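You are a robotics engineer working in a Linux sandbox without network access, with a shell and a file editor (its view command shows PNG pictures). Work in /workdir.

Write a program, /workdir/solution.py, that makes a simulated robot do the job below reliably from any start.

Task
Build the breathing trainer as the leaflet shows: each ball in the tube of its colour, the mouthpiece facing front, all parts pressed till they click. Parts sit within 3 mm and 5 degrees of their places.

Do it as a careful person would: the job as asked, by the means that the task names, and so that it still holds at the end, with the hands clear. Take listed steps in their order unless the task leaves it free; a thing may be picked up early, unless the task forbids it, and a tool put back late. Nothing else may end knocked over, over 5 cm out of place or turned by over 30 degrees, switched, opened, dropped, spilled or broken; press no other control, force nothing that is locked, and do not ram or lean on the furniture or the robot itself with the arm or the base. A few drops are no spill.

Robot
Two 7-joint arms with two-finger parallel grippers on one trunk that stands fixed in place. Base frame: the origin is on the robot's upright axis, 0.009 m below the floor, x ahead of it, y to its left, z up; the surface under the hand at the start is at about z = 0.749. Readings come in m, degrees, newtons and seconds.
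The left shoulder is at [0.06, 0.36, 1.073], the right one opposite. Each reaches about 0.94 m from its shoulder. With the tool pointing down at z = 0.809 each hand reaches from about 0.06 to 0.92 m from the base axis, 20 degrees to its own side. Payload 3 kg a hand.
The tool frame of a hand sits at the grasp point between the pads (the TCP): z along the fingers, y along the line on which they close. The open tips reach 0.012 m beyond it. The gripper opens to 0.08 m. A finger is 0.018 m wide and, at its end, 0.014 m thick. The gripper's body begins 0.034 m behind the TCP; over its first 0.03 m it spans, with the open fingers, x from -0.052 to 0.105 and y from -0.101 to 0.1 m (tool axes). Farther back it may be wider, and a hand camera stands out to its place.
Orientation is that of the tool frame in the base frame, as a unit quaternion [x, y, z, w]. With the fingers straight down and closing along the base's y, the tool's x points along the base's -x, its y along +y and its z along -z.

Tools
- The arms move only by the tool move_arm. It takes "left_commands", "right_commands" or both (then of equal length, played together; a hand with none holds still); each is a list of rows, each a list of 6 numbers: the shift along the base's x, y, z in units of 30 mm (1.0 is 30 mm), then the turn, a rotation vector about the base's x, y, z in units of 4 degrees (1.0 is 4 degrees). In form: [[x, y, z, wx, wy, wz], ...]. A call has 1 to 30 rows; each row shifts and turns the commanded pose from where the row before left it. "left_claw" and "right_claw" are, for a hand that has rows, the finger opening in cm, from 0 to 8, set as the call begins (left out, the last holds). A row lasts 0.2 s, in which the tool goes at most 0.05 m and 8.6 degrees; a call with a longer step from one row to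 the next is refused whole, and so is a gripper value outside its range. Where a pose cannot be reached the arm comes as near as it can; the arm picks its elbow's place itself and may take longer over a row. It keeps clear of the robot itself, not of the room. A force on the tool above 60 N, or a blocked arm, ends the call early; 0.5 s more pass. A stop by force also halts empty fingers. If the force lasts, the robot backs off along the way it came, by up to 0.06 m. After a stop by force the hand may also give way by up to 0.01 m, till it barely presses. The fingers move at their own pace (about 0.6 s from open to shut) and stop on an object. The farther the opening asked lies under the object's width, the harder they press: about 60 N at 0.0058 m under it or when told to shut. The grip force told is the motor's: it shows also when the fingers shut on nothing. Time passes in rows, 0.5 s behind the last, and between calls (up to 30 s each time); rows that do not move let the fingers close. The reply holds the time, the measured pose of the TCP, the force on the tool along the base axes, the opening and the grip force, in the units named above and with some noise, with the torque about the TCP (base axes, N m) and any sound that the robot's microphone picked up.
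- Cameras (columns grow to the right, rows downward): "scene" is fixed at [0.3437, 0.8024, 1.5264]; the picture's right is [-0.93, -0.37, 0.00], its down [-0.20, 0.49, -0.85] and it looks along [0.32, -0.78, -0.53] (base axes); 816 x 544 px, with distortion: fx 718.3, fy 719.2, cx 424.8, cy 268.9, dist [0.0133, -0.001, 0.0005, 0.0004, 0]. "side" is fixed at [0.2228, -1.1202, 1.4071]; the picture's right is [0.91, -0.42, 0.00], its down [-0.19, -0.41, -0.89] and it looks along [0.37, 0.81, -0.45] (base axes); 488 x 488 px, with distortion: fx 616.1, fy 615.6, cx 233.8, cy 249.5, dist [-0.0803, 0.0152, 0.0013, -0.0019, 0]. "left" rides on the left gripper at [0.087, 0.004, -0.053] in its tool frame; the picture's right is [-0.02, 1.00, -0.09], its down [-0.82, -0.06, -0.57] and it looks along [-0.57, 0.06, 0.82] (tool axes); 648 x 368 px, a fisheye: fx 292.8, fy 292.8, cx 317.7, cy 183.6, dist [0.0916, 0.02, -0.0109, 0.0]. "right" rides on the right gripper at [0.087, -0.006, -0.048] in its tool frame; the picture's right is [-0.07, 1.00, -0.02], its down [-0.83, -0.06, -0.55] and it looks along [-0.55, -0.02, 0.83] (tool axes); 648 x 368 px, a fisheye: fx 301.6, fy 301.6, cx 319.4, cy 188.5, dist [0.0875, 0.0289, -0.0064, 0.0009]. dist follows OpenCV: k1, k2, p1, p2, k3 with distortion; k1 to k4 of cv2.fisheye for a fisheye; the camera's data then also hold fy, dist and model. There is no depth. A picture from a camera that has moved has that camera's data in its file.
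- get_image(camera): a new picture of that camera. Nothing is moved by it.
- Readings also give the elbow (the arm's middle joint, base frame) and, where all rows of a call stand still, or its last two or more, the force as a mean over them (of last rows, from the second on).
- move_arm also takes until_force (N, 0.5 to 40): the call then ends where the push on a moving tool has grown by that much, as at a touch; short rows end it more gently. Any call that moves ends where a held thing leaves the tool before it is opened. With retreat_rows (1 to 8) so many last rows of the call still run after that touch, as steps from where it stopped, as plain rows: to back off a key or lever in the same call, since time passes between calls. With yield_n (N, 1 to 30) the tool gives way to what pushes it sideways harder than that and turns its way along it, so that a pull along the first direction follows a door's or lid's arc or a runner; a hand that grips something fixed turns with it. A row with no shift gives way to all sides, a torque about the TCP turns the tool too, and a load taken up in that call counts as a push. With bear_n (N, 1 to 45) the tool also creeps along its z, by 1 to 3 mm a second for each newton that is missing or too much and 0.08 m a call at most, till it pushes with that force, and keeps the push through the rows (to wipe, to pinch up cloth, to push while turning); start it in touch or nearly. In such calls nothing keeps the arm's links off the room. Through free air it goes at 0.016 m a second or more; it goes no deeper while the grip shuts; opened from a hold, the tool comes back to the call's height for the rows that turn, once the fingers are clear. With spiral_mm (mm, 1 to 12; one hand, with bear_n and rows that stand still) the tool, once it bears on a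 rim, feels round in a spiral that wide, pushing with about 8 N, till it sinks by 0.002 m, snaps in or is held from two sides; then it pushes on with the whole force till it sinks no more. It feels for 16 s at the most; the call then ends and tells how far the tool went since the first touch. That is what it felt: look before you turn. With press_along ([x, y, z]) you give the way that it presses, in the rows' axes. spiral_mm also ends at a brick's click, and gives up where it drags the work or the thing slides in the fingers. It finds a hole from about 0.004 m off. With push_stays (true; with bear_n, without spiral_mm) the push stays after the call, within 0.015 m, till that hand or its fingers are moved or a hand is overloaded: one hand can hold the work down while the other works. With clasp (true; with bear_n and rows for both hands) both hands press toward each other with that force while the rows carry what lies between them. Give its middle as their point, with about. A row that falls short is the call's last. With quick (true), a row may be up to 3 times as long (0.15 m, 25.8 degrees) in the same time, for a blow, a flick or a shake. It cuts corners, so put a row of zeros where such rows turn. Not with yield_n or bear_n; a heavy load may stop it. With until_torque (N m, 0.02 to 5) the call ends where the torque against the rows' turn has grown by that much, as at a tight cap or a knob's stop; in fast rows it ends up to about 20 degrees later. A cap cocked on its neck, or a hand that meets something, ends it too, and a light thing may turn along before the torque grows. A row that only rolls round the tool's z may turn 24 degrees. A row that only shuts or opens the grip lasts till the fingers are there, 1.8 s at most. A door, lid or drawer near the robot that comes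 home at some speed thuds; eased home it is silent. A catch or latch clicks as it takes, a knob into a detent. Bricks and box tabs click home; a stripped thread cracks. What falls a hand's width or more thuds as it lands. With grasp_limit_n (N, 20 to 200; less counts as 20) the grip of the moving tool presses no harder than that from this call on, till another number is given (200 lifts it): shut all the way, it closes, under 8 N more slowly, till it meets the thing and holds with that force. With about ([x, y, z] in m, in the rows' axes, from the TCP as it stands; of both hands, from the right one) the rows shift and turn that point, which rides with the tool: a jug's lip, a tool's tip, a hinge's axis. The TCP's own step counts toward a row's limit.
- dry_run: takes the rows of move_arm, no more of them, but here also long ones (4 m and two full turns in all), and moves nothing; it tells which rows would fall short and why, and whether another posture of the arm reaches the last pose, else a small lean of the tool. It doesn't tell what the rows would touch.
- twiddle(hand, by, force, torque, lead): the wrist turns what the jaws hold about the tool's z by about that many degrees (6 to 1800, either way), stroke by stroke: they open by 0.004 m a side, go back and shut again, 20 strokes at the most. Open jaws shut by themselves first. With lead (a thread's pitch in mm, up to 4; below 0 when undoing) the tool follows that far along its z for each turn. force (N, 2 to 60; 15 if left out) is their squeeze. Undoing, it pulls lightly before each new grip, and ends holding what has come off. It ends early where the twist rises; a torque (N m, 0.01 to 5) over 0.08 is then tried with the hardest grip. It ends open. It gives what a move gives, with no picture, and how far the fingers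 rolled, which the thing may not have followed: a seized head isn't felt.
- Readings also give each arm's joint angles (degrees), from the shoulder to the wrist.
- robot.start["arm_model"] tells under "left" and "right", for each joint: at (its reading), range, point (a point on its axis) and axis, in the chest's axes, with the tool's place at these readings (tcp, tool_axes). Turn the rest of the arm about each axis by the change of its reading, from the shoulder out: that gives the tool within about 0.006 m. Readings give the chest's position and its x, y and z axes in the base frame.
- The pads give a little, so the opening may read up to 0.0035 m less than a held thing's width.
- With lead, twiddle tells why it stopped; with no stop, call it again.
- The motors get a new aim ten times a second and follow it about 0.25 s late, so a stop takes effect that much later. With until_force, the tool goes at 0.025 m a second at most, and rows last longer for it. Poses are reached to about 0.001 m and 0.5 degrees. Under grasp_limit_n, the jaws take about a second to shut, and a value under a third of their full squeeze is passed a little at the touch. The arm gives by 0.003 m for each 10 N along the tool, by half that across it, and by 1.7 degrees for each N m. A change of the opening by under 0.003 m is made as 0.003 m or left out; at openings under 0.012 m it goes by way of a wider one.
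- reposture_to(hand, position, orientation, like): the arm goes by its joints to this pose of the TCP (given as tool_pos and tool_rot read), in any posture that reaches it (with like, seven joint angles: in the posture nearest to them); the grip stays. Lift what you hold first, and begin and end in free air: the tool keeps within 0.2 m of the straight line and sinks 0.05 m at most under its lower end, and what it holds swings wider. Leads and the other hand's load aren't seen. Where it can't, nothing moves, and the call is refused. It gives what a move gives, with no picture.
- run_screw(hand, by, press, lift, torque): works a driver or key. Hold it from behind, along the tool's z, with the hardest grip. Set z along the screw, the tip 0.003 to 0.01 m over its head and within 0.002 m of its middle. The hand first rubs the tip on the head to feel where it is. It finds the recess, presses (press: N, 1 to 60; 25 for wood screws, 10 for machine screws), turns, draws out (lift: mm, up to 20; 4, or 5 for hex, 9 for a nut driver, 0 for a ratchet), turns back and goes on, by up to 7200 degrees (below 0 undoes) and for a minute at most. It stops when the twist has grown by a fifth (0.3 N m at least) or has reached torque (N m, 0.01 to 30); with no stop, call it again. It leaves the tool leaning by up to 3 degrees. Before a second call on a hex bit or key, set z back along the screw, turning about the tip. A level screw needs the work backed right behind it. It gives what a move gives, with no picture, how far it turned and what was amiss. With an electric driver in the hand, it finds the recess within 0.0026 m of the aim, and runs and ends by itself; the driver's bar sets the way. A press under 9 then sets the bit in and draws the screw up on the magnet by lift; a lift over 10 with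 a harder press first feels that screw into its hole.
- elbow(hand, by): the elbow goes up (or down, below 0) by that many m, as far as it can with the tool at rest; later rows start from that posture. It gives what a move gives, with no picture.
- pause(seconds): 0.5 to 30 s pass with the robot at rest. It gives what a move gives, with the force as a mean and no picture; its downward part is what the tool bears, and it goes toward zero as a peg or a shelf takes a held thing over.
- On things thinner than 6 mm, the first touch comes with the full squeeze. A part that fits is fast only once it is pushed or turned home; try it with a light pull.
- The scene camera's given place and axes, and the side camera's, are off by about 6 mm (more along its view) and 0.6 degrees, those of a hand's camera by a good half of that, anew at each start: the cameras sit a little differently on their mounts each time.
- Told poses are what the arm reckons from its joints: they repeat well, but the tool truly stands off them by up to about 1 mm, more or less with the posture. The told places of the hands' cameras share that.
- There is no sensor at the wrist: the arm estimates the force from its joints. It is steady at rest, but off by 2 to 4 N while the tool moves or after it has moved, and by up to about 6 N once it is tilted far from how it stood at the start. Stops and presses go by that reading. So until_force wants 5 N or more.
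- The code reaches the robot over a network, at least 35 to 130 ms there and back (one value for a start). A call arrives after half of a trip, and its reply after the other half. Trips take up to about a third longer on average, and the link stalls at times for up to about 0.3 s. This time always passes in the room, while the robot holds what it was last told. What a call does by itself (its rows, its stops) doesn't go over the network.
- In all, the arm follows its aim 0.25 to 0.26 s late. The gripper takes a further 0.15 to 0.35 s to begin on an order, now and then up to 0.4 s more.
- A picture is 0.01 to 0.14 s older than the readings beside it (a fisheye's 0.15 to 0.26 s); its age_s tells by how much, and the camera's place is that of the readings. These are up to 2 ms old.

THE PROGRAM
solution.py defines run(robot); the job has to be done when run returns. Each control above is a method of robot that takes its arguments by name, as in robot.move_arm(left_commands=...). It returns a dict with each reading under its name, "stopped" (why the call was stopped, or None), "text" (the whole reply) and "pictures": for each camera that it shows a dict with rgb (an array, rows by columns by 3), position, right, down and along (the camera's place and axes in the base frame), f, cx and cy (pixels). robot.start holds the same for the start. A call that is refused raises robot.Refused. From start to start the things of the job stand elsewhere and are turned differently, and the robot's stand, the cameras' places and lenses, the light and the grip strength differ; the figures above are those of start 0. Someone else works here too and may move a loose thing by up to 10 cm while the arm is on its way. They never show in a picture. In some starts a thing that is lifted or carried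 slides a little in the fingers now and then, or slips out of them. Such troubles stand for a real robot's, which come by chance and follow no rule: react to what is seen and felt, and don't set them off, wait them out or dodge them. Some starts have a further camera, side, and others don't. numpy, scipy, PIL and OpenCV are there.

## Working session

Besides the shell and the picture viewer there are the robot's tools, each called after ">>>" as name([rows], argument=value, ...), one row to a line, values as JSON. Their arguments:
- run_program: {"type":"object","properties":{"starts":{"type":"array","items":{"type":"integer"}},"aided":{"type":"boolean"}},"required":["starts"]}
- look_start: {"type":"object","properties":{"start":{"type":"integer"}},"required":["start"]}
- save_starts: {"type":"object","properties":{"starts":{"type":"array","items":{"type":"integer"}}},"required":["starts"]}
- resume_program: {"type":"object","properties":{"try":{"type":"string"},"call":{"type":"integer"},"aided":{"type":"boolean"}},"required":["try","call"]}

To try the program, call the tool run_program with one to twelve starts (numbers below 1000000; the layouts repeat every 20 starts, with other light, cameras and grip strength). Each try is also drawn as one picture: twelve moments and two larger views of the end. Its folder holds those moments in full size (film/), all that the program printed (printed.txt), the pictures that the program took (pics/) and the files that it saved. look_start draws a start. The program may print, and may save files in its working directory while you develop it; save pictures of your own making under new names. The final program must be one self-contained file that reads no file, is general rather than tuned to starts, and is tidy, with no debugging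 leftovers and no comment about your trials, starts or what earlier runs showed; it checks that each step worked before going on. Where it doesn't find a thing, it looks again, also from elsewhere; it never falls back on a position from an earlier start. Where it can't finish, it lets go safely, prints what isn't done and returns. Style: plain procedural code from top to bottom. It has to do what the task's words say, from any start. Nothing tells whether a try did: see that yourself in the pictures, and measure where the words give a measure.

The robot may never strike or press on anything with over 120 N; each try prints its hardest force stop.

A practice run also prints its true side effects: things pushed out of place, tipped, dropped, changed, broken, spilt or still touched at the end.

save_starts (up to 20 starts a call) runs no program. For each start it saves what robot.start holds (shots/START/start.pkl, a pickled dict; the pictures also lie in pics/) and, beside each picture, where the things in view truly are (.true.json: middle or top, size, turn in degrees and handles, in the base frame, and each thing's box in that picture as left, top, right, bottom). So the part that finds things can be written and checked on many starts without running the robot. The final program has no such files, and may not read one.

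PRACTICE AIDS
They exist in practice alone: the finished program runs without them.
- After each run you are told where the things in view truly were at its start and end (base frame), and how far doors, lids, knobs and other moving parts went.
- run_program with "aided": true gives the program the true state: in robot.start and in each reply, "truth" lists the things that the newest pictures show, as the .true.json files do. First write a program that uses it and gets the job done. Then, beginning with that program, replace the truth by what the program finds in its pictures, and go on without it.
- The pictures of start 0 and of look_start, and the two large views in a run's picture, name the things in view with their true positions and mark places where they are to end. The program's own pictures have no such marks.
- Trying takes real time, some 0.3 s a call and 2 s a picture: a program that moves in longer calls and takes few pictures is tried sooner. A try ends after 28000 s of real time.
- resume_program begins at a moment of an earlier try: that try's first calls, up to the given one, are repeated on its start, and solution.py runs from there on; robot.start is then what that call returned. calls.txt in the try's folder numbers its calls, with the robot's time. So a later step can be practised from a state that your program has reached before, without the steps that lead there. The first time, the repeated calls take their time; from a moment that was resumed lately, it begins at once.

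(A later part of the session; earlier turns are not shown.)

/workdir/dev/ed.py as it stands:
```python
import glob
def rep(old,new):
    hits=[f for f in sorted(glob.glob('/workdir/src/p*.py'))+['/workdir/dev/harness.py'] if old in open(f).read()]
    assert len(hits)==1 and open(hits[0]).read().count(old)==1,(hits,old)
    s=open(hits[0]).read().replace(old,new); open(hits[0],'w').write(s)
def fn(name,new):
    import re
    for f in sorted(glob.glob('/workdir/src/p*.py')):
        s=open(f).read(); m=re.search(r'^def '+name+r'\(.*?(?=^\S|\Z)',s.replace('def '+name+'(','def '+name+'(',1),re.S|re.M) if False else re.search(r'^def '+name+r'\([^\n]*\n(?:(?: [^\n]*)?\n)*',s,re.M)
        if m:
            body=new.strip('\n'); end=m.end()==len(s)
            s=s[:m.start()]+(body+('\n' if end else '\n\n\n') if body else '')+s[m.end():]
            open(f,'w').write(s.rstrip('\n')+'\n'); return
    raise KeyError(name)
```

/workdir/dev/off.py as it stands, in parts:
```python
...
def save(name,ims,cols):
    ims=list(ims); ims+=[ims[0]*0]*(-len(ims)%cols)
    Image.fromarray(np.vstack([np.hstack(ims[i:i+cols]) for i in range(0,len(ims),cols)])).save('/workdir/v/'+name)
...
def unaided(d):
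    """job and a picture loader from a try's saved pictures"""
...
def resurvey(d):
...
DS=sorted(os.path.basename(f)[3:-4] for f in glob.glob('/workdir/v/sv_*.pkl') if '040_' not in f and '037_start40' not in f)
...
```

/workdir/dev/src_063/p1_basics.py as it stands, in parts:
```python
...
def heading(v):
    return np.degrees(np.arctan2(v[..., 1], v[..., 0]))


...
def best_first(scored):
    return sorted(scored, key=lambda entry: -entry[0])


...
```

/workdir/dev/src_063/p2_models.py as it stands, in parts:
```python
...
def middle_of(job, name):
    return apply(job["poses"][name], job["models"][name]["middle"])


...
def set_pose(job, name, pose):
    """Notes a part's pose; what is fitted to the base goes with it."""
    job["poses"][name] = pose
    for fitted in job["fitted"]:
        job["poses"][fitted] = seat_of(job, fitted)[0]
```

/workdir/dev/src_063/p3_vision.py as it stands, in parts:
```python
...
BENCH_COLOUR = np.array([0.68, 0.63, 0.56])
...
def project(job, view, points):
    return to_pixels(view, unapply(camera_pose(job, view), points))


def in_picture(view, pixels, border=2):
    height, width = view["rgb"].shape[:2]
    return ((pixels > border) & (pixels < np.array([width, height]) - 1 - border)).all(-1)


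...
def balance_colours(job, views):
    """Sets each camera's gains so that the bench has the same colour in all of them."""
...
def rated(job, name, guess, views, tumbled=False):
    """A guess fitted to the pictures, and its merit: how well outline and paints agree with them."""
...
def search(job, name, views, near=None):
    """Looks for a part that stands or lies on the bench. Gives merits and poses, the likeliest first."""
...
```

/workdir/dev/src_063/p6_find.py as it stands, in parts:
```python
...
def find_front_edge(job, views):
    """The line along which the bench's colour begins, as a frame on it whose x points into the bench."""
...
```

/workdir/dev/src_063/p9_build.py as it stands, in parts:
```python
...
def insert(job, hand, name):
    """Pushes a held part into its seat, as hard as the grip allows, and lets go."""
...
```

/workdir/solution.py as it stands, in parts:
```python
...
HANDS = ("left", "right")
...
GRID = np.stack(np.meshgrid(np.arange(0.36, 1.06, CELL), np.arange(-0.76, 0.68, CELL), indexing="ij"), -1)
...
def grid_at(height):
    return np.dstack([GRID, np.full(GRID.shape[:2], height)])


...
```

```bash
cd /workdir; cat src/p3_vision.py
```

```text
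# ---------------------------------------------------------------- pictures

BENCH_COLOUR = np.array([0.68, 0.63, 0.56])
CELL = 0.004
GRID = np.stack(np.meshgrid(np.arange(0.36, 1.06, CELL), np.arange(-0.76, 0.68, CELL), indexing="ij"), -1)


def make_view(job, camera, picture):
    """A picture with its camera's told pose, and where the hands were."""
    u, _, vt = np.linalg.svd(np.array([picture["right"], picture["down"], picture["along"]]).T)
    grain = cv2.Sobel(cv2.GaussianBlur(picture["rgb"].astype(np.float32), (0, 0), 0.6), -1, 1, 0) / 8
    return dict(picture, camera=camera, told=frame(u @ vt, picture["position"]),
                noise=max(0.5, np.percentile(np.linalg.norm(grain, axis=2), 40)),
                hands={hand: (tool_pose(job, hand), opening(job, hand)) for hand in HANDS})


def camera_pose(job, view):
    return view["told"] @ job["mounts"].get(view["camera"], np.eye(4))


def to_pixels(view, local):
    x, y, z = np.moveaxis(local, -1, 0)
    k = [float(value) for value in view["dist"]]
    if view["model"] == "fisheye":
        radius = np.sqrt(x * x + y * y) + 1e-9
        angle = np.arctan2(radius, z)
        square = np.minimum(angle * angle, 1.7)
        stretch = angle * (1 + square * (k[0] + square * (k[1] + square * (k[2] + square * k[3])))) / radius
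        u, v = x * stretch, y * stretch
    else:
        x, y = x / np.maximum(z, 0.01), y / np.maximum(z, 0.01)
        square = np.minimum(x * x + y * y, 1.0)
        stretch = 1 + square * (k[0] + square * (k[1] + square * k[4]))
        u = x * stretch + 2 * k[2] * x * y + k[3] * (square + 2 * x * x)
        v = y * stretch + 2 * k[3] * x * y + k[2] * (square + 2 * y * y)
    return np.stack([view["f"] * u + view["cx"], view["fy"] * v + view["cy"]], -1)


def project(job, view, points):
    return to_pixels(view, unapply(camera_pose(job, view), points))


def in_picture(view, pixels, border=2):
    height, width = view["rgb"].shape[:2]
    return ((pixels > border) & (pixels < np.array([width, height]) - 1 - border)).all(-1)


def colours_at(job, view, pixels):
    """Balanced colours at a two-dimensional array of pixels."""
    found = cv2.remap(view["rgb"], pixels.astype(np.float32), None, cv2.INTER_CUBIC)
    return found * job["gains"][view["camera"]]


def paint_match(colours, paint):
    """From 0 to 1, how well a two-dimensional array of colours fits a paint (or one paint a row)."""
    hue, saturation, value = np.moveaxis(cv2.cvtColor(colours.astype(np.float32), cv2.COLOR_RGB2HSV), -1, 0)
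    middle, tolerance, rise0, rise1, fall0, fall1 = np.moveaxis(PAINT_TABLE[paint], -1, 0)[..., None]
    return (ramp(np.abs(wrap(hue - middle)), 1.7 * tolerance, tolerance) * ramp(value, 0.04, 0.1)
            * ramp(saturation, rise0, rise1) * ramp(saturation, fall1, fall0))


def grid_at(height):
    return np.dstack([GRID, np.full(GRID.shape[:2], height)])


def cell_of(points):
    index = np.round((points[..., :2] - GRID[0, 0]) / CELL).astype(int)
    return tuple(np.moveaxis(np.clip(index, 0, np.array(GRID.shape[:2]) - 1), -1, 0))


def balance_colours(job, views):
    """Sets each camera's gains so that the bench has the same colour in all of them."""
    points = grid_at(job["bench"])[(np.abs(GRID - [0.72, -0.05]) < [0.14, 0.35]).all(-1)]
    for camera in {view["camera"] for view in views}:
        seen = []
        for view in views:
            if view["camera"] == camera:
                pixels = project(job, view, points)
                column, row = pixels[in_picture(view, pixels)].astype(int).T
                seen.append(view["rgb"][row, column] + 1.0)
        seen = np.vstack(seen)
        level = np.median(seen.mean(1))
        usable = seen[seen.max(1) <= max(248, np.percentile(seen.max(1), 50))]
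        tint = usable / usable.mean(1, keepdims=True)
        usual = np.median(tint[np.ptp(tint, axis=1) < 0.45], 0)
        job["gains"][camera] = (BENCH_COLOUR / (level * usual)).astype(np.float32)


def behind(planes, eye, points, margin):
    """Which points a convex body, grown by a margin, hides from an eye."""
    height, slope = planes[:, :3] @ eye + planes[:, 3] - margin, (points - eye) @ planes[:, :3].T
    cut = -height / np.where(np.abs(slope) < 1e-12, 1e-12, slope)
    return np.where(slope < 0, cut, 0).max(1, initial=0) < np.where(slope >= 0, cut, 1).min(1, initial=1)


def behind_hands(job, view, points):
    eye, hidden = camera_pose(job, view)[:3, 3], np.zeros(len(points), bool)
    for hand, (tool, width) in view["hands"].items():
        start = unapply(tool, eye)
        way = unapply(tool, points) - start + 1e-12
        low, high = hand_boxes(job, hand, width)
        for k in range(FINGER_BOXES if hand == view["camera"] else len(low)):
            a, b = (low[k] - 0.001 - start) / way, (high[k] + 0.001 - start) / way
            hidden |= np.minimum(a, b).max(1, initial=0) < np.maximum(a, b).min(1, initial=1)
    return hidden


def behind_parts(job, view, points, but):
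    eye, hidden = camera_pose(job, view)[:3, 3], np.zeros(len(points), bool)
    rays = unit(points - eye)
    for name, pose in job["poses"].items():
        if name != but and not (but == "base" and name in job["fitted"]):
            model = job["models"][name]
            near = np.linalg.norm(np.cross(rays, middle_of(job, name) - eye), axis=1) < model["radius"] + 0.002
            for planes in model["opaque"] if near.any() else []:
                hidden[near] |= behind(planes, unapply(pose, eye), unapply(pose, points[near]), 0.0005)
    return hidden


# ---------------------------------------------------------------- fitting outlines

def outline(job, view, name, pose):
    """A part's visible strokes, about one to three pixels: their indices, points and weights."""
    model = job["models"][name]
    eye = unapply(pose, camera_pose(job, view)[:3, 3])
    front1, front2 = (np.sum((eye - model["at"]) * model[key], 1) > 0 for key in ("face1", "face2"))
    index = np.nonzero((front1 != front2) | (front1 & (model["kind"] != SMOOTH)))[0]
    sight = model["at"][index] - eye
    length = view["f"] * np.linalg.norm(np.cross(model["step"][index], sight), axis=1) / np.sum(sight ** 2, 1)
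    index = index[np.diff(np.floor(np.cumsum(np.minimum(length / 2.5, 1.0))), prepend=0) > 0]
    index = index[in_picture(view, project(job, view, apply(pose, model["at"][index])), 4)]
    for planes in model["screens"]:
        index = index[~behind(planes, eye, model["at"][index], -0.00025)]
    points = apply(pose, model["at"][index])
    shown = ~(behind_hands(job, view, points) | behind_parts(job, view, points, name))
    return index[shown], points[shown], (front1 & front2 & (model["kind"] == CREASE))[index[shown]]


def find_edges(job, view, name, pose, reach):
    """Looks across each stroke of an outline for edges: their offsets (in pixels, or 0.6 mm if that is more)
    and how likely each is."""
    model, eye = job["models"][name], camera_pose(job, view)[:3, 3]
    index, points, inner = outline(job, view, name, pose)
    if len(index) < 6:
        return None
    along = unit(model["step"][index] @ pose[:3, :3].T)
    across = unit(np.cross(along, points - eye))
    across *= np.where(np.sum(across * (model["outward"][index] @ pose[:3, :3].T), 1) < 0, -1, 1)[:, None]
    pixels, ahead, aside = project(job, view, np.array([points, points + 1e-4 * along, points + 1e-4 * across]))
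    tangent = unit(ahead - pixels)
    normal = tangent[:, ::-1] * [1, -1]
    gain = np.sum(normal * (aside - pixels), 1) / 1e-4
    stride = np.maximum(1.0, 0.0006 * np.abs(gain))[:, None]
    normal, tangent = normal * np.sign(gain)[:, None] * stride, tangent * stride

    steps = np.arange(-reach - 2, reach + 2.1, 0.5)
    lines = pixels[:, None] + steps[:, None] * normal[:, None]
    profile = sum(colours_at(job, view, lines + k * tangent[:, None]) for k in (-1, 0, 1)) / 3
    slope = ndimage.gaussian_filter1d(profile / job["gains"][view["camera"]], 1.2, axis=1, order=1)
    slope = 2 * np.linalg.norm(slope, axis=2)
    before, here, after = slope[:, 3:-5], slope[:, 4:-4], slope[:, 5:-3]
    offsets = steps[4:-4] + np.clip(0.25 * (before - after) / np.minimum(before - 2 * here + after, -1e-6), -0.3, 0.3)
    strength = ((here > before) & (here >= after)) * ramp(here / view["noise"], 2.0, 6.0)
    strength *= ramp(here / (ndimage.maximum_filter1d(slope, 11, axis=1)[:, 4:-4] + 1e-6), 0.15, 0.6)

    paint = model["paint"][index]
    match = paint_match(profile, paint)
    inside, outside = match[:, 1:-7], match[:, 7:-1]
    coloured = np.where(inner[:, None], 0.4 * inside * outside, np.maximum(inside - outside, 0.25 * inside)) + 0.02
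    plain = 0.15 + 0.35 * np.maximum(inside, ramp(inside - outside, 0.0, 0.5))
    likely = strength * np.where((paint >= PAINT["white"])[:, None], plain, coloured)
    return {"points": points, "pull": across * np.abs(gain)[:, None] / stride, "offsets": offsets,
            "likely": likely, "paint": paint, "view": view}


def edges_in(job, views, name, pose, reach):
    return list(filter(None, (find_edges(job, view, name, pose, reach) for view in views)))


def strokes_shown(job, name, pose, views):
    return sum(len(outline(job, view, name, pose)[0]) for view in views)


def agreement(job, name, pose, views):
    """From 0 to 1, how much of an outline lies on fitting edges; each paint counts about alike."""
    found = edges_in(job, views, name, pose, 3)
    if not found:
        return 0.0
    likely, offsets, paint = (np.concatenate([edges[key] for edges in found]) for key in ("likely", "offsets", "paint"))
    hits = (ramp(likely, 0.02, 0.25) * ramp(np.abs(offsets), 1.8, 0.6)).max(1)
    weight = np.bincount(paint)[paint] ** -0.5
    return float(np.sum(hits * weight) / (np.sum(weight) + 0.5))


def small_motion(x):
    return frame(turn(x[3:], 1.0), x[:3])


def motion_columns(edges, about):
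    """Pixels that each stroke moves per unit of shift and turn in a frame's axes."""
    lever = np.radians(np.cross(edges["points"] - about[:3, 3], edges["pull"]))
    return np.hstack([edges["pull"] @ about[:3, :3], lever @ about[:3, :3]])


def solve_edges(found, columns, spread, so_far, reach):
    """The change that brings strokes onto their likeliest edges, held back by the prior's spread."""
    offsets, likely = (np.vstack([edges[key] for edges in found]) for key in ("offsets", "likely"))
    best = np.argsort(-likely, axis=1)[:, :4]
    offsets, likely = np.take_along_axis(offsets, best, 1), np.take_along_axis(likely, best, 1)
    change = np.zeros(len(spread))
    for blur in np.geomspace(0.6 * reach, max(0.5, 0.15 * reach), 8):
        belief = likely * np.exp(-0.5 * ((offsets - (columns @ change)[:, None]) / blur) ** 2)
        belief /= belief.sum(1, keepdims=True) + 0.15
        normal = columns.T @ (columns * belief.sum(1)[:, None]) + np.diag(spread ** -2.0)
        change = np.linalg.solve(normal, columns.T @ (belief * offsets).sum(1) - so_far / spread ** 2)
    return change


def fit(job, name, guess, views, about, spread, reaches=(7, 4, 2)):
    """Refines a pose. spread: how far it may shift and turn in the frame about. Gives pose and agreement."""
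    pose, total = guess, np.zeros(6)
    for reach in reaches:
        found = edges_in(job, views, name, pose, reach)
        if not found:
            return guess, 0.0
        columns = np.vstack([motion_columns(edges, about) for edges in found])
        total += solve_edges(found, columns, np.array(spread, float), total, reach)
        pose = about @ small_motion(total) @ np.linalg.inv(about) @ guess
    return pose, agreement(job, name, pose, views)


def fit_on_bench(job, name, guess, views, reaches=(7, 4, 2)):
    model = job["models"][name]
    rocks = model["type"] in ("mouthpiece", "filter") and abs(guess[2, 2]) < 0.97
    rise = 0.01 if model["type"] == "ball" else 0.002 if rocks else 0.0005
    tilt = 20.0 if rocks else 0.05
    spin = 0.01 if model["round"] and abs(guess[2, 2]) > 0.97 else 20.0
    about = frame(position=apply(guess, model["middle"]))
    return fit(job, name, guess, views, about, (0.02, 0.02, rise, tilt, tilt, spin), reaches)


def calibrate(job, views, reaches, rise):
    """Fits the base, the kit's scale and the hand cameras' seats together. rise: the doubt in the bench's height."""
    seat = [0.002] * 3 + [0.2] * 3
    spread = np.array([0.02, 0.02, rise, 0.02, 0.02, 10.0, 0.05] + seat + seat)
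    total = np.zeros(len(spread))
    for reach in reaches:
        pose = job["poses"]["base"]
        found = edges_in(job, views, "base", pose, reach)
        columns = np.vstack([np.hstack(
            [motion_columns(edges, pose), np.sum(edges["pull"] * (edges["points"] - pose[:3, 3]), 1)[:, None]]
            + [-motion_columns(edges, camera_pose(job, edges["view"])) * (edges["view"]["camera"] == hand)
               for hand in HANDS]) for edges in found])
        change = solve_edges(found, columns, spread, total, reach)
        total += change
        job["poses"]["base"] = pose @ small_motion(change[:6] * [1, 1, 1, 0, 0, 1])
        set_scale(job, job["scale"] * (1 + change[6]))
        for hand, part in zip(HANDS, (change[7:13], change[13:])):
            job["mounts"][hand] = job["mounts"][hand] @ small_motion(part)
    job["bench"] = job["poses"]["base"][2, 3]


# ---------------------------------------------------------------- searching for parts

def paint_score(job, name, poses, views, count=None):
    """For each pose, how well the pictures show the part's paints, or the first few, where it would have them."""
    scores = []
    for points, normals, paint in job["models"][name]["patches"][:count]:
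        placed = points @ poses[:, :3, :3].transpose(0, 2, 1) + poses[:, None, :3, 3]
        facing = normals @ poses[:, :3, :3].transpose(0, 2, 1)
        good, seen = np.full(len(poses), 0.3), 1.0
        for view in views:
            pixels = project(job, view, placed)
            toward = np.sum(facing * unit(camera_pose(job, view)[:3, 3] - placed), -1)
            shown = in_picture(view, pixels) & (toward > 0.15)
            good = good + np.sum(shown * paint_match(colours_at(job, view, pixels), PAINT[paint]), 1)
            seen = seen + shown.sum(1)
        scores.append(good / seen)
    return np.mean(scores, 0)


def plan_view(job, view, height):
    """A picture laid on a level plane, and which cells of it the camera saw."""
    points = grid_at(height)
    pixels = project(job, view, points)
    coarse = points[::3, ::3]
    hidden = behind_hands(job, view, coarse.reshape(-1, 3)).reshape(coarse.shape[:2])
    hidden = np.kron(hidden, np.ones((3, 3), bool))[:GRID.shape[0], :GRID.shape[1]]
    return colours_at(job, view, pixels), in_picture(view, pixels) & ~hidden


def paint_plan(job, view, paint, height):
    """How much of a paint a picture shows in each cell of a level plane, and which cells it shows.

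    White must be bright, and orange beside white. What an earlier picture from the same place shows is left out."""
    colours, shown = plan_view(job, view, height)
    match = paint_match(colours, PAINT[paint])
    if paint in ("white", "orange"):
        white = paint_match(colours, PAINT["white"]) * colours.min(2) ** 2
        match = white if paint == "white" else match * ndimage.maximum_filter(white, 5)
    if "earlier" in view:
        match = np.maximum(match - paint_plan(job, view["earlier"], paint, height)[0], 0)
    return np.array([match * shown, shown])


def paint_spots(job, views, paint, height, radius):
    """The places at a height where most pictures show a blot of a paint, each with its strength."""
    total, seen = sum((paint_plan(job, view, paint, height) for view in views), np.zeros((2,) + GRID.shape[:2]))
    share = total / (seen + 0.5)
    blot = cv2.GaussianBlur(share, (0, 0), 0.7 * radius / CELL) - cv2.GaussianBlur(share, (0, 0), 1.4 * radius / CELL)
    peaks = (blot == ndimage.maximum_filter(blot, int(2 * radius / CELL) + 1)) & (blot > max(0.003, 0.05 * blot.max()))
    return best_first(zip(blot[peaks], grid_at(height)[peaks]))[:40]


def beacon_spots(job, name, views, height, near):
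    """Blots that may be a part's: near a place if one is given, in reach, and not on another part."""
    (paints, _, radius), found = job["models"][name]["beacon"], []
    others = [other for other in job["poses"] if name not in (other, "base")]
    for paint in paints:
        found += [(strength, spot) for strength, spot in paint_spots(job, views, paint, height, radius)
                  if (near is None or np.linalg.norm((spot - near)[:2]) < 0.2) and reach_to(job, spot) < 0.95
                  and all(gap_to(job, other, spot) > 0 for other in others)][:10 if paint == "white" else 5]
    return found


def base_spots(job, views, places):
    """Spots round some places where the base's paints fit best; what stands on the base shifts its blot."""
    steps, found = np.arange(-0.105, 0.106, 0.015), []
    shifts = np.array(list(product(steps, steps, [0.0])))
    for place in places:
        close, floor = best_views(job, views, place, 3), np.append(place[:2], job["bench"])
        scores = np.max([paint_score(job, "base", shifted([frame(turn(UP, yaw), floor)] * len(shifts), shifts), close)
                         for yaw in range(0, 360, 15)], 0)
        found += zip(scores, place + shifts)
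    return best_first(found)[:3]


def best_views(job, views, point, count):
    """Near pictures of a point from unlike directions."""
    points = point[None]
    views = [view for view in views
             if in_picture(view, project(job, view, point), 15) and not behind_hands(job, view, points)[0]]
    sights = [camera_pose(job, view)[:3, 3] - point for view in views]
    costs, chosen = np.array([np.linalg.norm(sight) / view["f"] for sight, view in zip(sights, views)]), []
    for _ in range(min(count, len(views))):
        k = costs.argmin()
        chosen.append(views[k])
        costs *= 1 + 0.6 * ramp(angle_between(np.array(sights), sights[k]), 35, 5)
        costs[k] = np.inf
    return chosen


def guesses_at(job, name, rest, spot, views):
    """The likeliest few poses of a part that rests in one way with its beacon near a spot."""
    model = job["models"][name]
    _, beacon, radius = model["beacon"]
    views = best_views(job, views, spot, 4)
    if not views:
        return []
    yaws = [0] if model["round"] and abs(rest[2]) > 0.97 else range(0, 360, 10)
    steps = np.linspace(-1, 1, 3 if radius < 0.022 and len(yaws) > 1 else 5) * min(0.3 * radius, 0.009)
    jitter = np.array([(x, y, 0) for x in steps for y in steps])
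    poses = []
    for yaw in yaws:
        rotation = turn(UP, yaw) @ swing(rest, UP)
        poses.append(shifted([frame(rotation, spot - rotation @ beacon)] * len(jitter), jitter))
    scores = paint_score(job, name, np.vstack(poses), views).reshape(len(yaws), -1)
    best = scores.max(1)
    peaks = np.nonzero(best == ndimage.maximum_filter1d(best, 5, mode="wrap"))[0]
    return [(best[k], poses[k][scores[k].argmax()], views) for k in peaks[np.argsort(-best[peaks])[:3]]]


def rated(job, name, guess, views, tumbled=False):
    """A guess fitted to the pictures, and its merit: how well outline and paints agree with them."""
    model = job["models"][name]
    reaches = (14, 9, 6, 4, 2) if tumbled or model["type"] in ("base", "top") else (7, 4, 2)
    if tumbled:
        spread = (0.02, 0.02, 0.02, 20.0, 20.0, 0.01 if model["round"] else 20.0)
        pose, agreed = fit(job, name, guess, views, guess @ frame(position=model["middle"]), spread, reaches)
    else:
        pose, agreed = fit_on_bench(job, name, guess, views, reaches)
    beside = [shifted(pose, 0.02 * way) for way in (0, EX, -EX, EY, -EY)]
    painted = paint_score(job, name, np.array(beside), views)
    if model["type"] == "ball":
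        agreed *= ramp(painted[1:].mean(), 0.7, 0.25)  # not part of a larger thing of its colour
    if model["type"] == "filter":
        ring = min(painted[0], paint_score(job, name, pose[None], views, 1)[0])
        agreed *= np.interp(ring, (0.02, 0.06, 0.4, 0.65), (0.75, 1.0, 1.0, 1.25))  # the ring shows even in glare
    return agreed * (0.5 + 0.5 * ramp(painted[0], 0.15, 0.45)) - 0.04 * tumbled, pose


def search(job, name, views, near=None):
    """Looks for a part that stands or lies on the bench. Gives merits and poses, the likeliest first."""
    model, guesses, spots = job["models"][name], {}, {}
    for rest in model["rests"]:
        height = apply(resting(job, name, swing(rest, UP), (0, 0)), model["beacon"][1])[2] + 0.005 * ("ball" in name)
        level = round((height - job["bench"]) / 0.02)
        if level not in spots:
            spots[level] = beacon_spots(job, name, views, height, near)
        if name == "base":
            spots[level] += base_spots(job, views, [spot for _, spot in spots[level][:2]] + [near] * (near is not None))
        for rank, (_, spot) in enumerate(spots[level]):
            found = guesses_at(job, name, rest, np.append(spot[:2], height), views)
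            guesses.setdefault((rest[2] > 0.97, rank == 0), []).extend(found)
    return best_first(rated(job, name, pose, close)
                      for alike in guesses.values() for _, pose, close in best_first(alike)[:9])


def supported(job, name, pose):
    """Whether a part in a pose is above the bench and touches it or something on it."""
    skin = apply(pose, job["models"][name]["skin"])
    height = skin[:, 2].min() - job["bench"]
    return height > -0.008 and min(height, cKDTree(obstacles(job, name)).query(skin)[0].min()) < 0.012


def search_tumbled(job, name, views, near):
    """Looks near a place for a part that leans on something or lies on top of it."""
    model = job["models"][name]
    spots = best_first(spot for lift in (0.012, 0.022, 0.034, 0.048, 0.065, 0.085, 0.1, 0.115, 0.135)
                       for spot in beacon_spots(job, name, views, job["bench"] + lift, near))[:5]
    turns = ([0], range(12, 180, 12)) if model["round"] else (range(0, 360, 45), range(15, 180, 25))
    leans = [] if "ball" in name else [turn(UP, yaw) @ turn(EY, tilt) @ UP for yaw, tilt in product(*turns)]
    found = []
    for rests, count in ((model["rests"][:1], 5), (model["rests"][1:], 8), (leans, 22)):
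        guesses = [guess for _, spot in spots for rest in rests for guess in guesses_at(job, name, rest, spot, views)]
        found += [rated(job, name, pose, close, True) for _, pose, close in best_first(guesses)[:count]]
    return best_first((merit, pose) for merit, pose in found if supported(job, name, pose))
```

```bash
cd /workdir; grep -n "PAINTS" -A14 src/p2_models.py | head -40; grep -n "def mouthpiece" -A40 src/p2_models.py | head -60; cat runs/063_start123/printed.txt | sort | uniq -c; cat > /tmp/a.py <<'E'
exec(open('/workdir/dev/off.py').read())
d='063_start123'
job,groups,close=resurvey(d); B=job['bench']
print(job['gains'],B,job['scale'],list(job['poses']))
views=[g[0] for g in groups]
P=np.array([0.827,-0.391,B+0.015])
ims=[]
for v in views:
    px=project(job,v,P)
    if in_picture(v,px,10):
        c,r=px.astype(int); crop=cv2.getRectSubPix(v['rgb'],(60,60),(float(c),float(r)))
        ims.append(cv2.resize(crop,None,fx=4,fy=4,interpolation=cv2.INTER_NEAREST))
        hsv=cv2.cvtColor((crop*job['gains'][v['camera']]).astype(np.float32),cv2.COLOR_RGB2HSV)
        print(v['n'],v['camera'],crop[27:34:3,27:34:3].reshape(-1,3).tolist(), hsv[27:34:3,27:34:3].reshape(-1,3).round(2).tolist())
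save('m.png',ims,len(ims))
print([(round(m,2),p[:3,3]) for m,p in search(job,'mouthpiece',views)[:5]])
E
python3 /tmp/a.py
```

```text
6:PAINTS = {
7-    "red": (0, 13, 0.28, 0.50, 2.0, 3.0),
8-    "yellow": (47, 9, 0.45, 0.68, 2.0, 3.0),
9-    "green": (126, 25, 0.22, 0.45, 2.0, 3.0),
10-    "blue": (207, 13, 0.22, 0.48, 2.0, 3.0),
11-    "teal": (175, 15, 0.12, 0.28, 0.62, 0.8),
12-    "orange": (18, 9, 0.24, 0.45, 2.0, 3.0),
13-    "white": (0, 180, -2.0, -1.0, 0.10, 0.30),
14-    "clear": (0, 180, -2.0, -1.0, 0.07, 0.19),
15-    "dark": (0, 180, -2.0, -1.0, 0.35, 0.6),
16-}
17:PAINT = {name: k for k, name in enumerate(PAINTS)}
18:PAINT_TABLE = np.array(list(PAINTS.values()), np.float32)
19-SMOOTH, CREASE, PRINT = range(3)
20-
21-PITCH, ROW_Y, POST_Y, PORT_Y = 43.0, 14.2, 43.2, -35.6  # places on the base; its front is -y
22-DECK, POST_TOP, PORT_TOP = 24.0, 115.0, 38.0
23-TUBE_RADIUS, TUBE_LENGTH, BALL_RADIUS, FILTER_HEIGHT = 14.5, 105.0, 10.5, 48.0
24-SEATS = {"tube": (ROW_Y, 10.0, 14.0), "ball": (ROW_Y, 20.5, 105.0), "top": (ROW_Y + 10.0, 107.0, 8.0),
25-         "filter": (PORT_Y, DECK, 14.0), "mouthpiece": (PORT_Y, 58.0, 14.0)}  # y, z and depth
26-SPOUT = frame(turn(EX, 55.0), (0.0, 0.0, 24.6))
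27-
28-
29-def circle(radius, z, x=0.0, y=0.0, count=32):
30-    a = np.arange(count) * 2 * np.pi / count
31-    return np.stack([x + radius * np.cos(a), y + radius * np.sin(a), np.full(count, z)], 1)
32-
169:def mouthpiece_shape():
170-    pieces = [solid(lathe([(14.3, 0), (14.3, 18), (11.5, 20.3)]), "teal"),
171-              solid(sphere(10.5, 23), "teal"),
172-              solid(np.vstack([spout_oval(9.9, 8.4, 0), spout_oval(12.6, 8.8, 14), spout_oval(13.9, 9.2, 30)]), "teal"),
173-              solid(np.vstack([spout_oval(14.7, 10.3, 29.5), spout_oval(14.7, 10.3, 32)]), "teal"),
174-              printed(spout_oval(11.8, 7.8, 32), "teal", SPOUT[:3, 2]),
175-              printed(circle(12.3, 0), "teal", -UP)]
176-    on_back = [turn(SPOUT[:3, 2], roll) @ turn(EX, 142) @ UP for roll in (0, -25, 25, -55, 55, -90, 90)]
177-    beacon = (["teal"], (0, -8, 25), 20)
178-    return shape("mouthpiece", pieces, [patch(pieces[k], 50) for k in (0, 2, 3)], beacon, [UP] + on_back)
179-
180-
181-def scaled(model, scale):
182-    """A shape in metres, at this kit's size."""
183-    k = scale / 1000
184-    result = dict(model, **{key: model[key] * k for key in ("at", "step", "corners", "middle", "radius", "skin")})
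185-    for key in ("solids", "opaque"):
186-        result[key] = [planes * [1, 1, 1, k] for planes in model[key]]
187-    result["screens"] = result["opaque"]
188-    result["patches"] = [(points * k, normals, paint) for points, normals, paint in model["patches"]]
189-    paints, place, radius = model["beacon"]
190-    result["beacon"] = (paints, np.array(place) * k, radius * k)
191-    return result
192-
193-
194-def kit_shapes(order):
195-    """order: the sockets' colours from left to right."""
196-    shapes = {"base": base_shape(order), "top": top_shape(order)}
197-    shapes.update({colour + " tube": tube_shape(colour) for colour in COLOURS})
198-    shapes.update({"mouthpiece": mouthpiece_shape(), "filter": filter_shape()})
199-    shapes.update({colour + " ball": ball_shape(colour) for colour in COLOURS})
200-    return shapes
201-
202-
203-def set_scale(job, scale):
204-    job["scale"] = scale
205-    job["models"] = {name: scaled(model, scale) for name, model in job["shapes"].items()}
206-
207-
208-def set_fitted(job, names, unproven=()):
209-    """Notes what is fitted to the base. From now on it is seen as part of the base; unproven parts only hide it."""
      1 Not done: mouthpiece.
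      9 Setback: the mouthpiece is not to be seen.
{'right': array([0.003, 0.003, 0.003], dtype=float32), 'left': array([0.003, 0.003, 0.003], dtype=float32)} 0.7401893277440469 1.0214569601658179 ['base', 'top', 'red tube', 'yellow tube', 'green tube', 'filter', 'red ball', 'yellow ball', 'green ball']
27 left [[186, 192, 155], [137, 164, 139], [104, 152, 135], [146, 173, 149], [94, 149, 136], [123, 184, 171], [123, 185, 169], [95, 154, 141], [148, 213, 204]] [[38.90999984741211, 0.17000000178813934, 0.5799999833106995], [126.4000015258789, 0.07999999821186066, 0.4699999988079071], [172.88999938964844, 0.25, 0.4300000071525574], [131.7899932861328, 0.07000000029802322, 0.49000000953674316], [179.5, 0.3100000023841858, 0.41999998688697815], [183.32000732421875, 0.2800000011920929, 0.5299999713897705], [179.61000061035156, 0.27000001072883606, 0.5199999809265137], [180.10000610351562, 0.3199999928474426, 0.4399999976158142], [189.86000061035156, 0.27000001072883606, 0.6299999952316284]]
45 left [[148, 162, 134], [101, 142, 126], [98, 148, 134], [97, 135, 119], [98, 152, 142], [143, 210, 201], [124, 187, 175], [112, 173, 162], [109, 171, 162]] [[58.029998779296875, 0.10000000149011612, 0.46000000834465027], [171.67999267578125, 0.2199999988079071, 0.4000000059604645], [177.6699981689453, 0.27000001072883606, 0.41999998688697815], [169.5500030517578, 0.20999999344348907, 0.3799999952316284], [184.0, 0.3100000023841858, 0.4399999976158142], [189.24000549316406, 0.28999999165534973, 0.6200000047683716], [184.61000061035156, 0.28999999165534973, 0.5400000214576721], [184.47000122070312, 0.3100000023841858, 0.5], [186.30999755859375, 0.3199999928474426, 0.5]]
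84 right [[85, 104, 88], [90, 118, 103], [108, 141, 127], [114, 150, 137], [107, 147, 136], [122, 163, 150], [111, 157, 147], [149, 200, 188], [158, 204, 187]] [[108.66000366210938, 0.15000000596046448, 0.25999999046325684], [138.5800018310547, 0.18000000715255737, 0.30000001192092896], [147.1199951171875, 0.18000000715255737, 0.3499999940395355], [152.35000610351562, 0.1899999976158142, 0.3799999952316284], [159.92999267578125, 0.2199999988079071, 0.3700000047683716], [156.19000244140625, 0.20000000298023224, 0.4099999964237213], [164.5500030517578, 0.23999999463558197, 0.38999998569488525], [162.52000427246094, 0.20000000298023224, 0.5], [151.0, 0.17000000178813934, 0.5099999904632568]]
101 right [[76, 71, 69], [98, 90, 89], [101, 94, 94], [84, 79, 78], [99, 93, 91], [100, 94, 93], [95, 90, 88], [99, 94, 92], [101, 94, 93]] [[9.210000038146973, 0.15000000596046448, 0.20000000298023224], [3.2799999713897705, 0.15000000596046448, 0.25999999046325684], [359.42999267578125, 0.12999999523162842, 0.27000001072883606], [4.449999809265137, 0.12999999523162842, 0.23000000417232513], [7.46999979019165, 0.14000000059604645, 0.27000001072883606], [3.690000057220459, 0.12999999523162842, 0.27000001072883606], [8.1899995803833, 0.12999999523162842, 0.25999999046325684], [8.0, 0.12999999523162842, 0.27000001072883606], [3.430000066757202, 0.14000000059604645, 0.27000001072883606]]
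119 right [[132, 133, 110], [98, 124, 110], [112, 150, 136], [96, 123, 107], [98, 134, 120], [135, 184, 171], [147, 200, 182], [132, 180, 163], [129, 179, 162]] [[43.70000076293945, 0.2199999988079071, 0.3499999940395355], [136.13999938964844, 0.15000000596046448, 0.3100000023841858], [152.3300018310547, 0.20000000298023224, 0.3799999952316284], [132.64999389648438, 0.1599999964237213, 0.3100000023841858], [151.3300018310547, 0.2199999988079071, 0.3400000035762787], [160.52000427246094, 0.20999999344348907, 0.46000000834465027], [154.89999389648438, 0.20999999344348907, 0.5], [153.8699951171875, 0.20999999344348907, 0.44999998807907104], [155.2899932861328, 0.23000000417232513, 0.44999998807907104]]
136 right [[146, 178, 159], [111, 142, 128], [119, 161, 148], [188, 246, 232], [178, 232, 216], [146, 197, 182], [206, 255, 254], [202, 255, 252], [193, 251, 241]] [[127.55999755859375, 0.11999999731779099, 0.44999998807907104], [143.9600067138672, 0.1599999964237213, 0.36000001430511475], [157.0500030517578, 0.20999999344348907, 0.4000000059604645], [161.55999755859375, 0.18000000715255737, 0.6200000047683716], [157.13999938964844, 0.18000000715255737, 0.5799999833106995], [158.16000366210938, 0.20999999344348907, 0.49000000953674316], [178.88999938964844, 0.12999999523162842, 0.6399999856948853], [175.88999938964844, 0.15000000596046448, 0.6399999856948853], [166.8699951171875, 0.18000000715255737, 0.6299999952316284]]
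[(0.23, array([ 0.833, -0.385,  0.74 ])), (0.22, array([ 0.84 , -0.399,  0.74 ])), (0.22, array([ 0.841, -0.393,  0.74 ])), (0.16, array([ 0.884, -0.046,  0.757])), (0.16, array([ 0.892, -0.022,  0.756]))]
```

View /workdir/v/m.png

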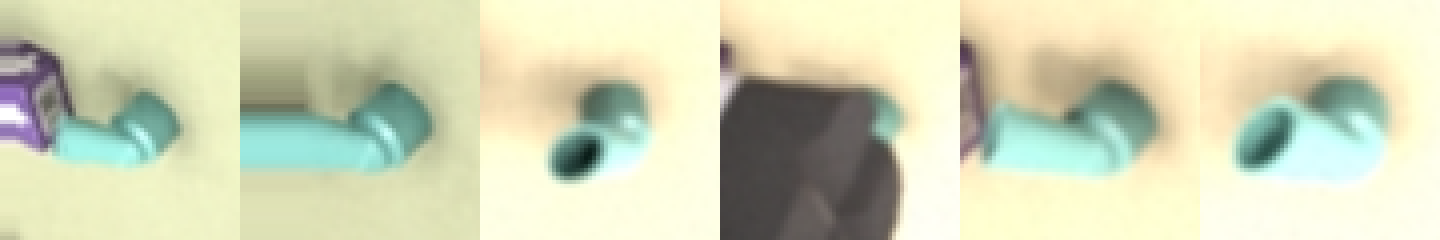

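```bash
cd /workdir; cmp solution.py dev/final_063.py && echo same; cat > /tmp/a.py <<'E'
exec(open('/workdir/dev/off.py').read())
d='063_start123'
job,groups,close=resurvey(d); B=job['bench']
print({k:v*255 for k,v in job['gains'].items()})
views=[g[0] for g in groups]
ims=[]
for v in views[4:]:
    im=v['rgb'].copy(); ims.append(cv2.resize(im,None,fx=.6,fy=.6)[::-1,::-1]);
for v in views[4:]:
    im=v['rgb'].copy(); im[im.max(2)>250]=(255,0,255); ims.append(cv2.resize(im,None,fx=.6,fy=.6)[::-1,::-1]);
save('m.png',ims,4)
points = grid_at(job["bench"])[(np.abs(GRID - [0.72, -0.05]) < [0.14, 0.35]).all(-1)]
for cam in HANDS:
    seen=[]
    for view in views:
        if view['camera']==cam:
            pixels = project(job, view, points)
            column, row = pixels[in_picture(view, pixels)].astype(int).T
            seen.append(view["rgb"][row, column] + 1.0)
    seen=np.vstack(seen)
    for lo,hi in((0,100),(100,150),(150,180),(180,200),(200,220),(220,235),(235,248),(248,253),(253,257)):
        s=seen[(seen.max(1)>lo)&(seen.max(1)<=hi)]
        if len(s): print(cam,lo,hi,round(len(s)/len(seen),3),np.median(s/s.mean(1,keepdims=True),0))
print(len(DS),DS)
E
python3 /tmp/a.py
```

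```text
same
{'right': array([0.686, 0.64 , 0.641], dtype=float32), 'left': array([0.795, 0.724, 0.791], dtype=float32)}
left 0 100 0.028 [0.959 1.026 1.018]
left 100 150 0.046 [0.746 1.024 1.23 ]
left 150 180 0.051 [1.011 1.057 0.928]
left 180 200 0.112 [1.053 1.071 0.875]
left 200 220 0.193 [1.055 1.072 0.871]
left 220 235 0.27 [1.055 1.072 0.872]
left 235 248 0.189 [1.052 1.073 0.875]
left 248 253 0.065 [1.049 1.074 0.878]
left 253 257 0.046 [1.045 1.07  0.883]
right 0 100 0.011 [1.041 0.99  0.969]
right 100 150 0.021 [0.892 0.997 1.074]
right 150 180 0.019 [0.999 1.003 0.986]
right 180 200 0.019 [1.03  1.011 0.949]
right 200 220 0.032 [1.039 1.016 0.94 ]
right 220 235 0.036 [1.062 1.016 0.927]
right 235 248 0.045 [1.116 1.026 0.857]
right 248 253 0.046 [1.077 1.031 0.874]
right 253 257 0.772 [1.039 1.039 0.922]
55 ['028_start20', '028_start23', '028_start27', '028_start28', '028_start30', '028_start31', '028_start32', '028_start34', '028_start35', '028_start36', '034_start21', '034_start22', '034_start24', '034_start25', '034_start26', '034_start29', '034_start33', '034_start37', '034_start38', '034_start39', '037_start41', '037_start42', '037_start43', '037_start44', '037_start45', '037_start46', '037_start47', '037_start48', '037_start49', '039_start50', '039_start51', '039_start52', '039_start53', '039_start54', '039_start55', '039_start56', '039_start57', '039_start58', '039_start59', '049_start60', '049_start61', '049_start62', '049_start63', '049_start64', '049_start65', '049_start66', '049_start67', '049_start68', '049_start69', '051_start70', '056_start95', '059_start105', '061_start123', '061_start126', '063_start123']
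```

View /workdir/v/m.png

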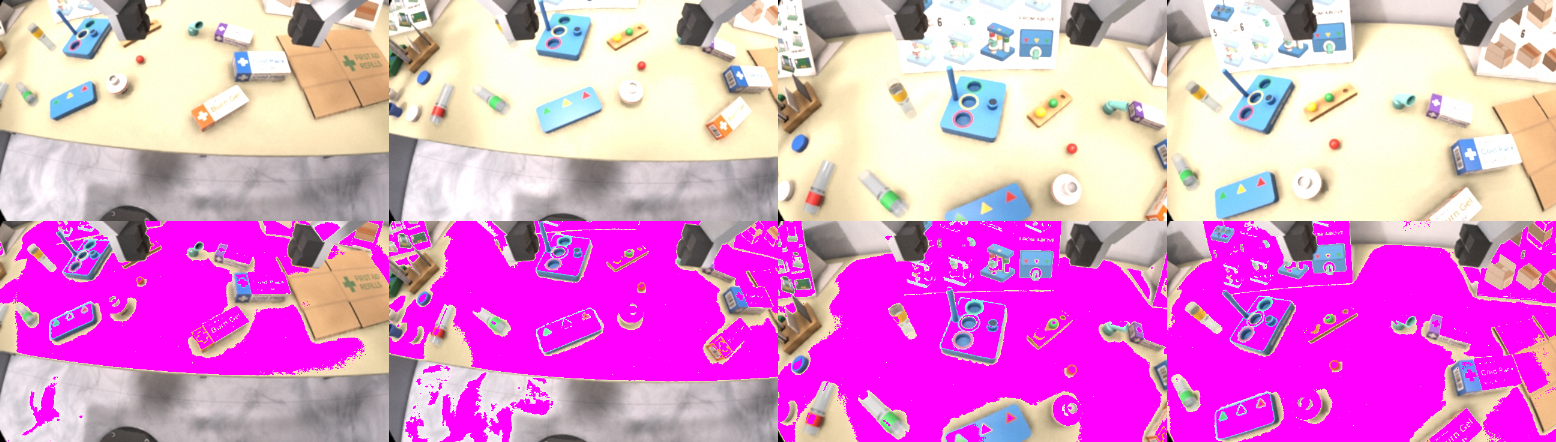

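```bash
cd /workdir; cat > /tmp/a.py <<'E'
exec(open('/workdir/dev/off.py').read())
def new_balance(job, views):
    points = grid_at(job["bench"])[(np.abs(GRID - [0.72, -0.05]) < [0.14, 0.35]).all(-1)]
    out={}
    for camera in HANDS:
        seen, rough = [], []
        for view in views:
            if view["camera"] == camera:
                pixels = project(job, view, points)
                column, row = pixels[in_picture(view, pixels)].astype(int).T
                soft = cv2.blur(view["rgb"].astype(np.float32), (3, 3))
                seen.append(soft[row, column] + 1.0)
                rough.append(cv2.morphologyEx(soft, cv2.MORPH_GRADIENT, np.ones((7, 7)))[row, column].max(1))
        seen, rough = np.vstack(seen), np.hstack(rough)
        level = np.median(seen.mean(1))
        usable = seen[(seen.max(1) < 251) & (seen.mean(1) > 0.75 * level) & (rough < 0.1*level)]
        tint = usable / usable.mean(1, keepdims=True)
        usual = np.median(tint[np.ptp(tint, axis=1) < 0.45], 0)
        out[camera]=(BENCH_COLOUR / (level * usual)).astype(np.float32),len(usable)/len(seen),(seen.max(1)>250).mean()
    return out
for d in DS:
    job,groups,close=resurvey(d); views=[g[0] for g in groups]
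    balance_colours(job,views); o=new_balance(job,views)
    for h in HANDS:
        r=o[h][0]/job['gains'][h]
        if np.abs(r-1).max()>.004 or o[h][2]>.3 or o[h][1]<.4: print(d,h,r,round(o[h][1],3),round(o[h][2],2))
E
python3 /tmp/a.py
```

```text
028_start36 left [1.    1.001 1.005] 0.616 0.0
034_start29 right [0.997 1.002 1.008] 0.155 0.53
037_start41 left [1.001 1.003 1.005] 0.51 0.0
037_start44 left [0.998 1.    1.007] 0.371 0.19
037_start44 right [1.001 1.    1.003] 0.368 0.24
039_start59 left [1.002 1.002 1.005] 0.594 0.0
049_start65 left [0.986 1.005 1.01 ] 0.108 0.55
049_start65 right [1.001 1.001 1.002] 0.369 0.25
051_start70 left [1.002 1.002 1.004] 0.504 0.06
061_start123 right [0.922 1.007 1.093] 0.024 0.8
061_start126 left [1.    1.001 1.002] 0.331 0.31
063_start123 right [0.923 1.007 1.093] 0.024 0.8
```

```bash
cd /workdir; python3 - <<'E'
import sys; sys.path.insert(0,'dev')
from ed import *
fn('balance_colours','''
def balance_colours(job, views):
    """Sets each camera's gains so that the bench has the same colour in all of them. Glare tells nothing of a tint."""
    points = grid_at(job["bench"])[(np.abs(GRID - [0.72, -0.05]) < [0.14, 0.35]).all(-1)]
    for camera in {view["camera"] for view in views}:
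        seen = []
        for view in views:
            if view["camera"] == camera:
                pixels = project(job, view, points)
                column, row = pixels[in_picture(view, pixels)].astype(int).T
                soft = cv2.blur(view["rgb"] + 1.0, (3, 3))
                spread = cv2.morphologyEx(soft, cv2.MORPH_GRADIENT, np.ones((7, 7))).max(2)
                seen.append(np.dstack([soft, spread])[row, column])
        seen, spread = np.split(np.vstack(seen), [3], 1)
        level = np.median(seen.mean(1))
        plain = seen[(seen.mean(1) > 0.75 * level) & (spread[:, 0] <= max(0.1 * level, np.percentile(spread, 30)))]
        usable = plain[plain.max(1) <= max(251, np.percentile(plain.max(1), 1))]
        tint = usable / usable.mean(1, keepdims=True)
        usual = np.median(tint[np.ptp(tint, axis=1) < 0.45], 0)
        job["gains"][camera] = (BENCH_COLOUR / (level * usual)).astype(np.float32)
''')
E
cat > /tmp/a.py <<'E'
exec(open('/workdir/dev/off.py').read())
d='063_start123'
job,groups,close=resurvey(d); B=job['bench']; views=[g[0] for g in groups]
v=views[5]; 
for r,c in((110,30),(130,620),(160,640),(200,630),(100,500)):
    s=v['rgb'][r-3:r+4,c-3:c+4].reshape(-1,3).mean(0); print(s,s/s.mean())
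old=dict(job['gains']); balance_colours(job,views); new=dict(job['gains']); print({k:new[k]/old[k] for k in new})
P0=dict(job['poses'])
for g in (old,new):
    job['gains']=g; job['poses']={}
    for name in job['models']:
        m,p=search(job,name,views)[0]; print(name,round(m,2),p[:3,3],end='; ')
        if m>.3: set_pose(job,name,p)
    print(); e=find_front_edge(job,views); print(e[:3,3],heading(e[:3,0]))
E
python3 /tmp/a.py
```

```text
[254.49  245.245 201.449] [1.089 1.049 0.862]
[106.082 103.204 109.102] [1.    0.972 1.028]
[254.306 250.714 208.367] [1.069 1.054 0.876]
[223.837 203.755 169.918] [1.124 1.023 0.853]
[254.571 248.531 253.776] [1.009 0.985 1.006]
{'right': array([0.923, 1.007, 1.093], dtype=float32), 'left': array([1.001, 1.001, 1.002], dtype=float32)}
base 0.46 [ 0.822 -0.06   0.74 ]; top 0.52 [ 0.609 -0.095  0.739]; red tube 0.81 [0.66  0.24  0.755]; yellow tube 0.64 [0.8   0.086 0.74 ]; green tube 0.79 [0.65  0.141 0.754]; mouthpiece 0.23 [ 0.833 -0.385  0.74 ]; filter 0.43 [ 0.583 -0.432  0.74 ]; red ball 0.92 [ 0.729 -0.257  0.75 ]; yellow ball 0.77 [ 0.805 -0.199  0.76 ]; green ball 0.52 [ 0.832 -0.231  0.76 ]; 
[0.51 0.   0.74] 0.0
base 0.4 [ 0.822 -0.06   0.739]; top 0.56 [ 0.608 -0.095  0.739]; red tube 0.83 [0.66  0.24  0.755]; yellow tube 0.66 [0.801 0.086 0.74 ]; green tube 0.83 [0.65  0.141 0.755]; mouthpiece 0.42 [ 0.833 -0.385  0.74 ]; filter 0.25 [0.943 0.51  0.789]; red ball 0.91 [ 0.729 -0.257  0.75 ]; yellow ball 0.54 [ 0.806 -0.199  0.76 ]; green ball 0.56 [ 0.832 -0.231  0.76 ]; 
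[0.51 0.   0.74] 0.0
```

```bash
cd /workdir; cat > /tmp/a.py <<'E'
exec(open('/workdir/dev/off.py').read())
d='063_start123'
job,groups,close=resurvey(d); B=job['bench']; views=[g[0] for g in groups]
old=dict(job['gains']); balance_colours(job,views); new=dict(job['gains']); mid={k:np.sqrt(old[k]*new[k]) for k in old}
_,fs,load=unaided(d); V=[load(f) for f in fs[24:150]]
P0=dict(job['poses']); 
f=search(job,'filter',views,np.array([.65,-.2,B])); print([(round(m,2),p[:3,3]) for m,p in f[:3]]); P0['filter']=[p for m,p in f if abs(p[1,3]+.2)<.05][0]
for name in P0:
    job['poses']={name:P0[name]}; c=middle_of(job,name)
    S=[v for v in V if v['camera'] in HANDS and np.abs(project(job,v,c)-(324,184)).max()<60 and .14<np.linalg.norm(v['told'][:3,3]-c)<.3]
    for h in HANDS:
        W=[v for v in S if v['camera']==h][:2]
        if not W: continue
        out=[]
        for g in(old,mid,new):
            job['gains']=g; out.append(round(best_first([rated(job,name,P0[name],W)]+search(job,name,W,c))[0][0],2))
        print(name,h,[v['n'] for v in W],out)
E
python3 /tmp/a.py
```

```text
[(0.35, array([ 0.649, -0.223,  0.74 ])), (0.34, array([ 0.649, -0.223,  0.791])), (0.19, array([ 0.627, -0.231,  0.757]))]
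base left [176, 182] [0.71, 0.71, 0.71]
base right [211, 233] [0.61, 0.59, 0.57]
top right [679, 685] [0.58, 0.57, 0.59]
red tube left [352, 358] [0.81, 0.82, 0.82]
yellow tube left [279, 285] [0.73, 0.73, 0.74]
green tube left [446] [0.76, 0.77, 0.77]
green tube right [429, 434] [0.67, 0.77, 0.8]
filter left [790] [0.58, 0.58, 0.58]
filter right [773, 778] [0.5, 0.47, 0.42]
red ball right [586, 591] [0.78, 0.78, 0.78]
yellow ball right [539, 544] [0.83, 0.83, 0.81]
green ball right [544, 633] [0.67, 0.7, 0.71]
```

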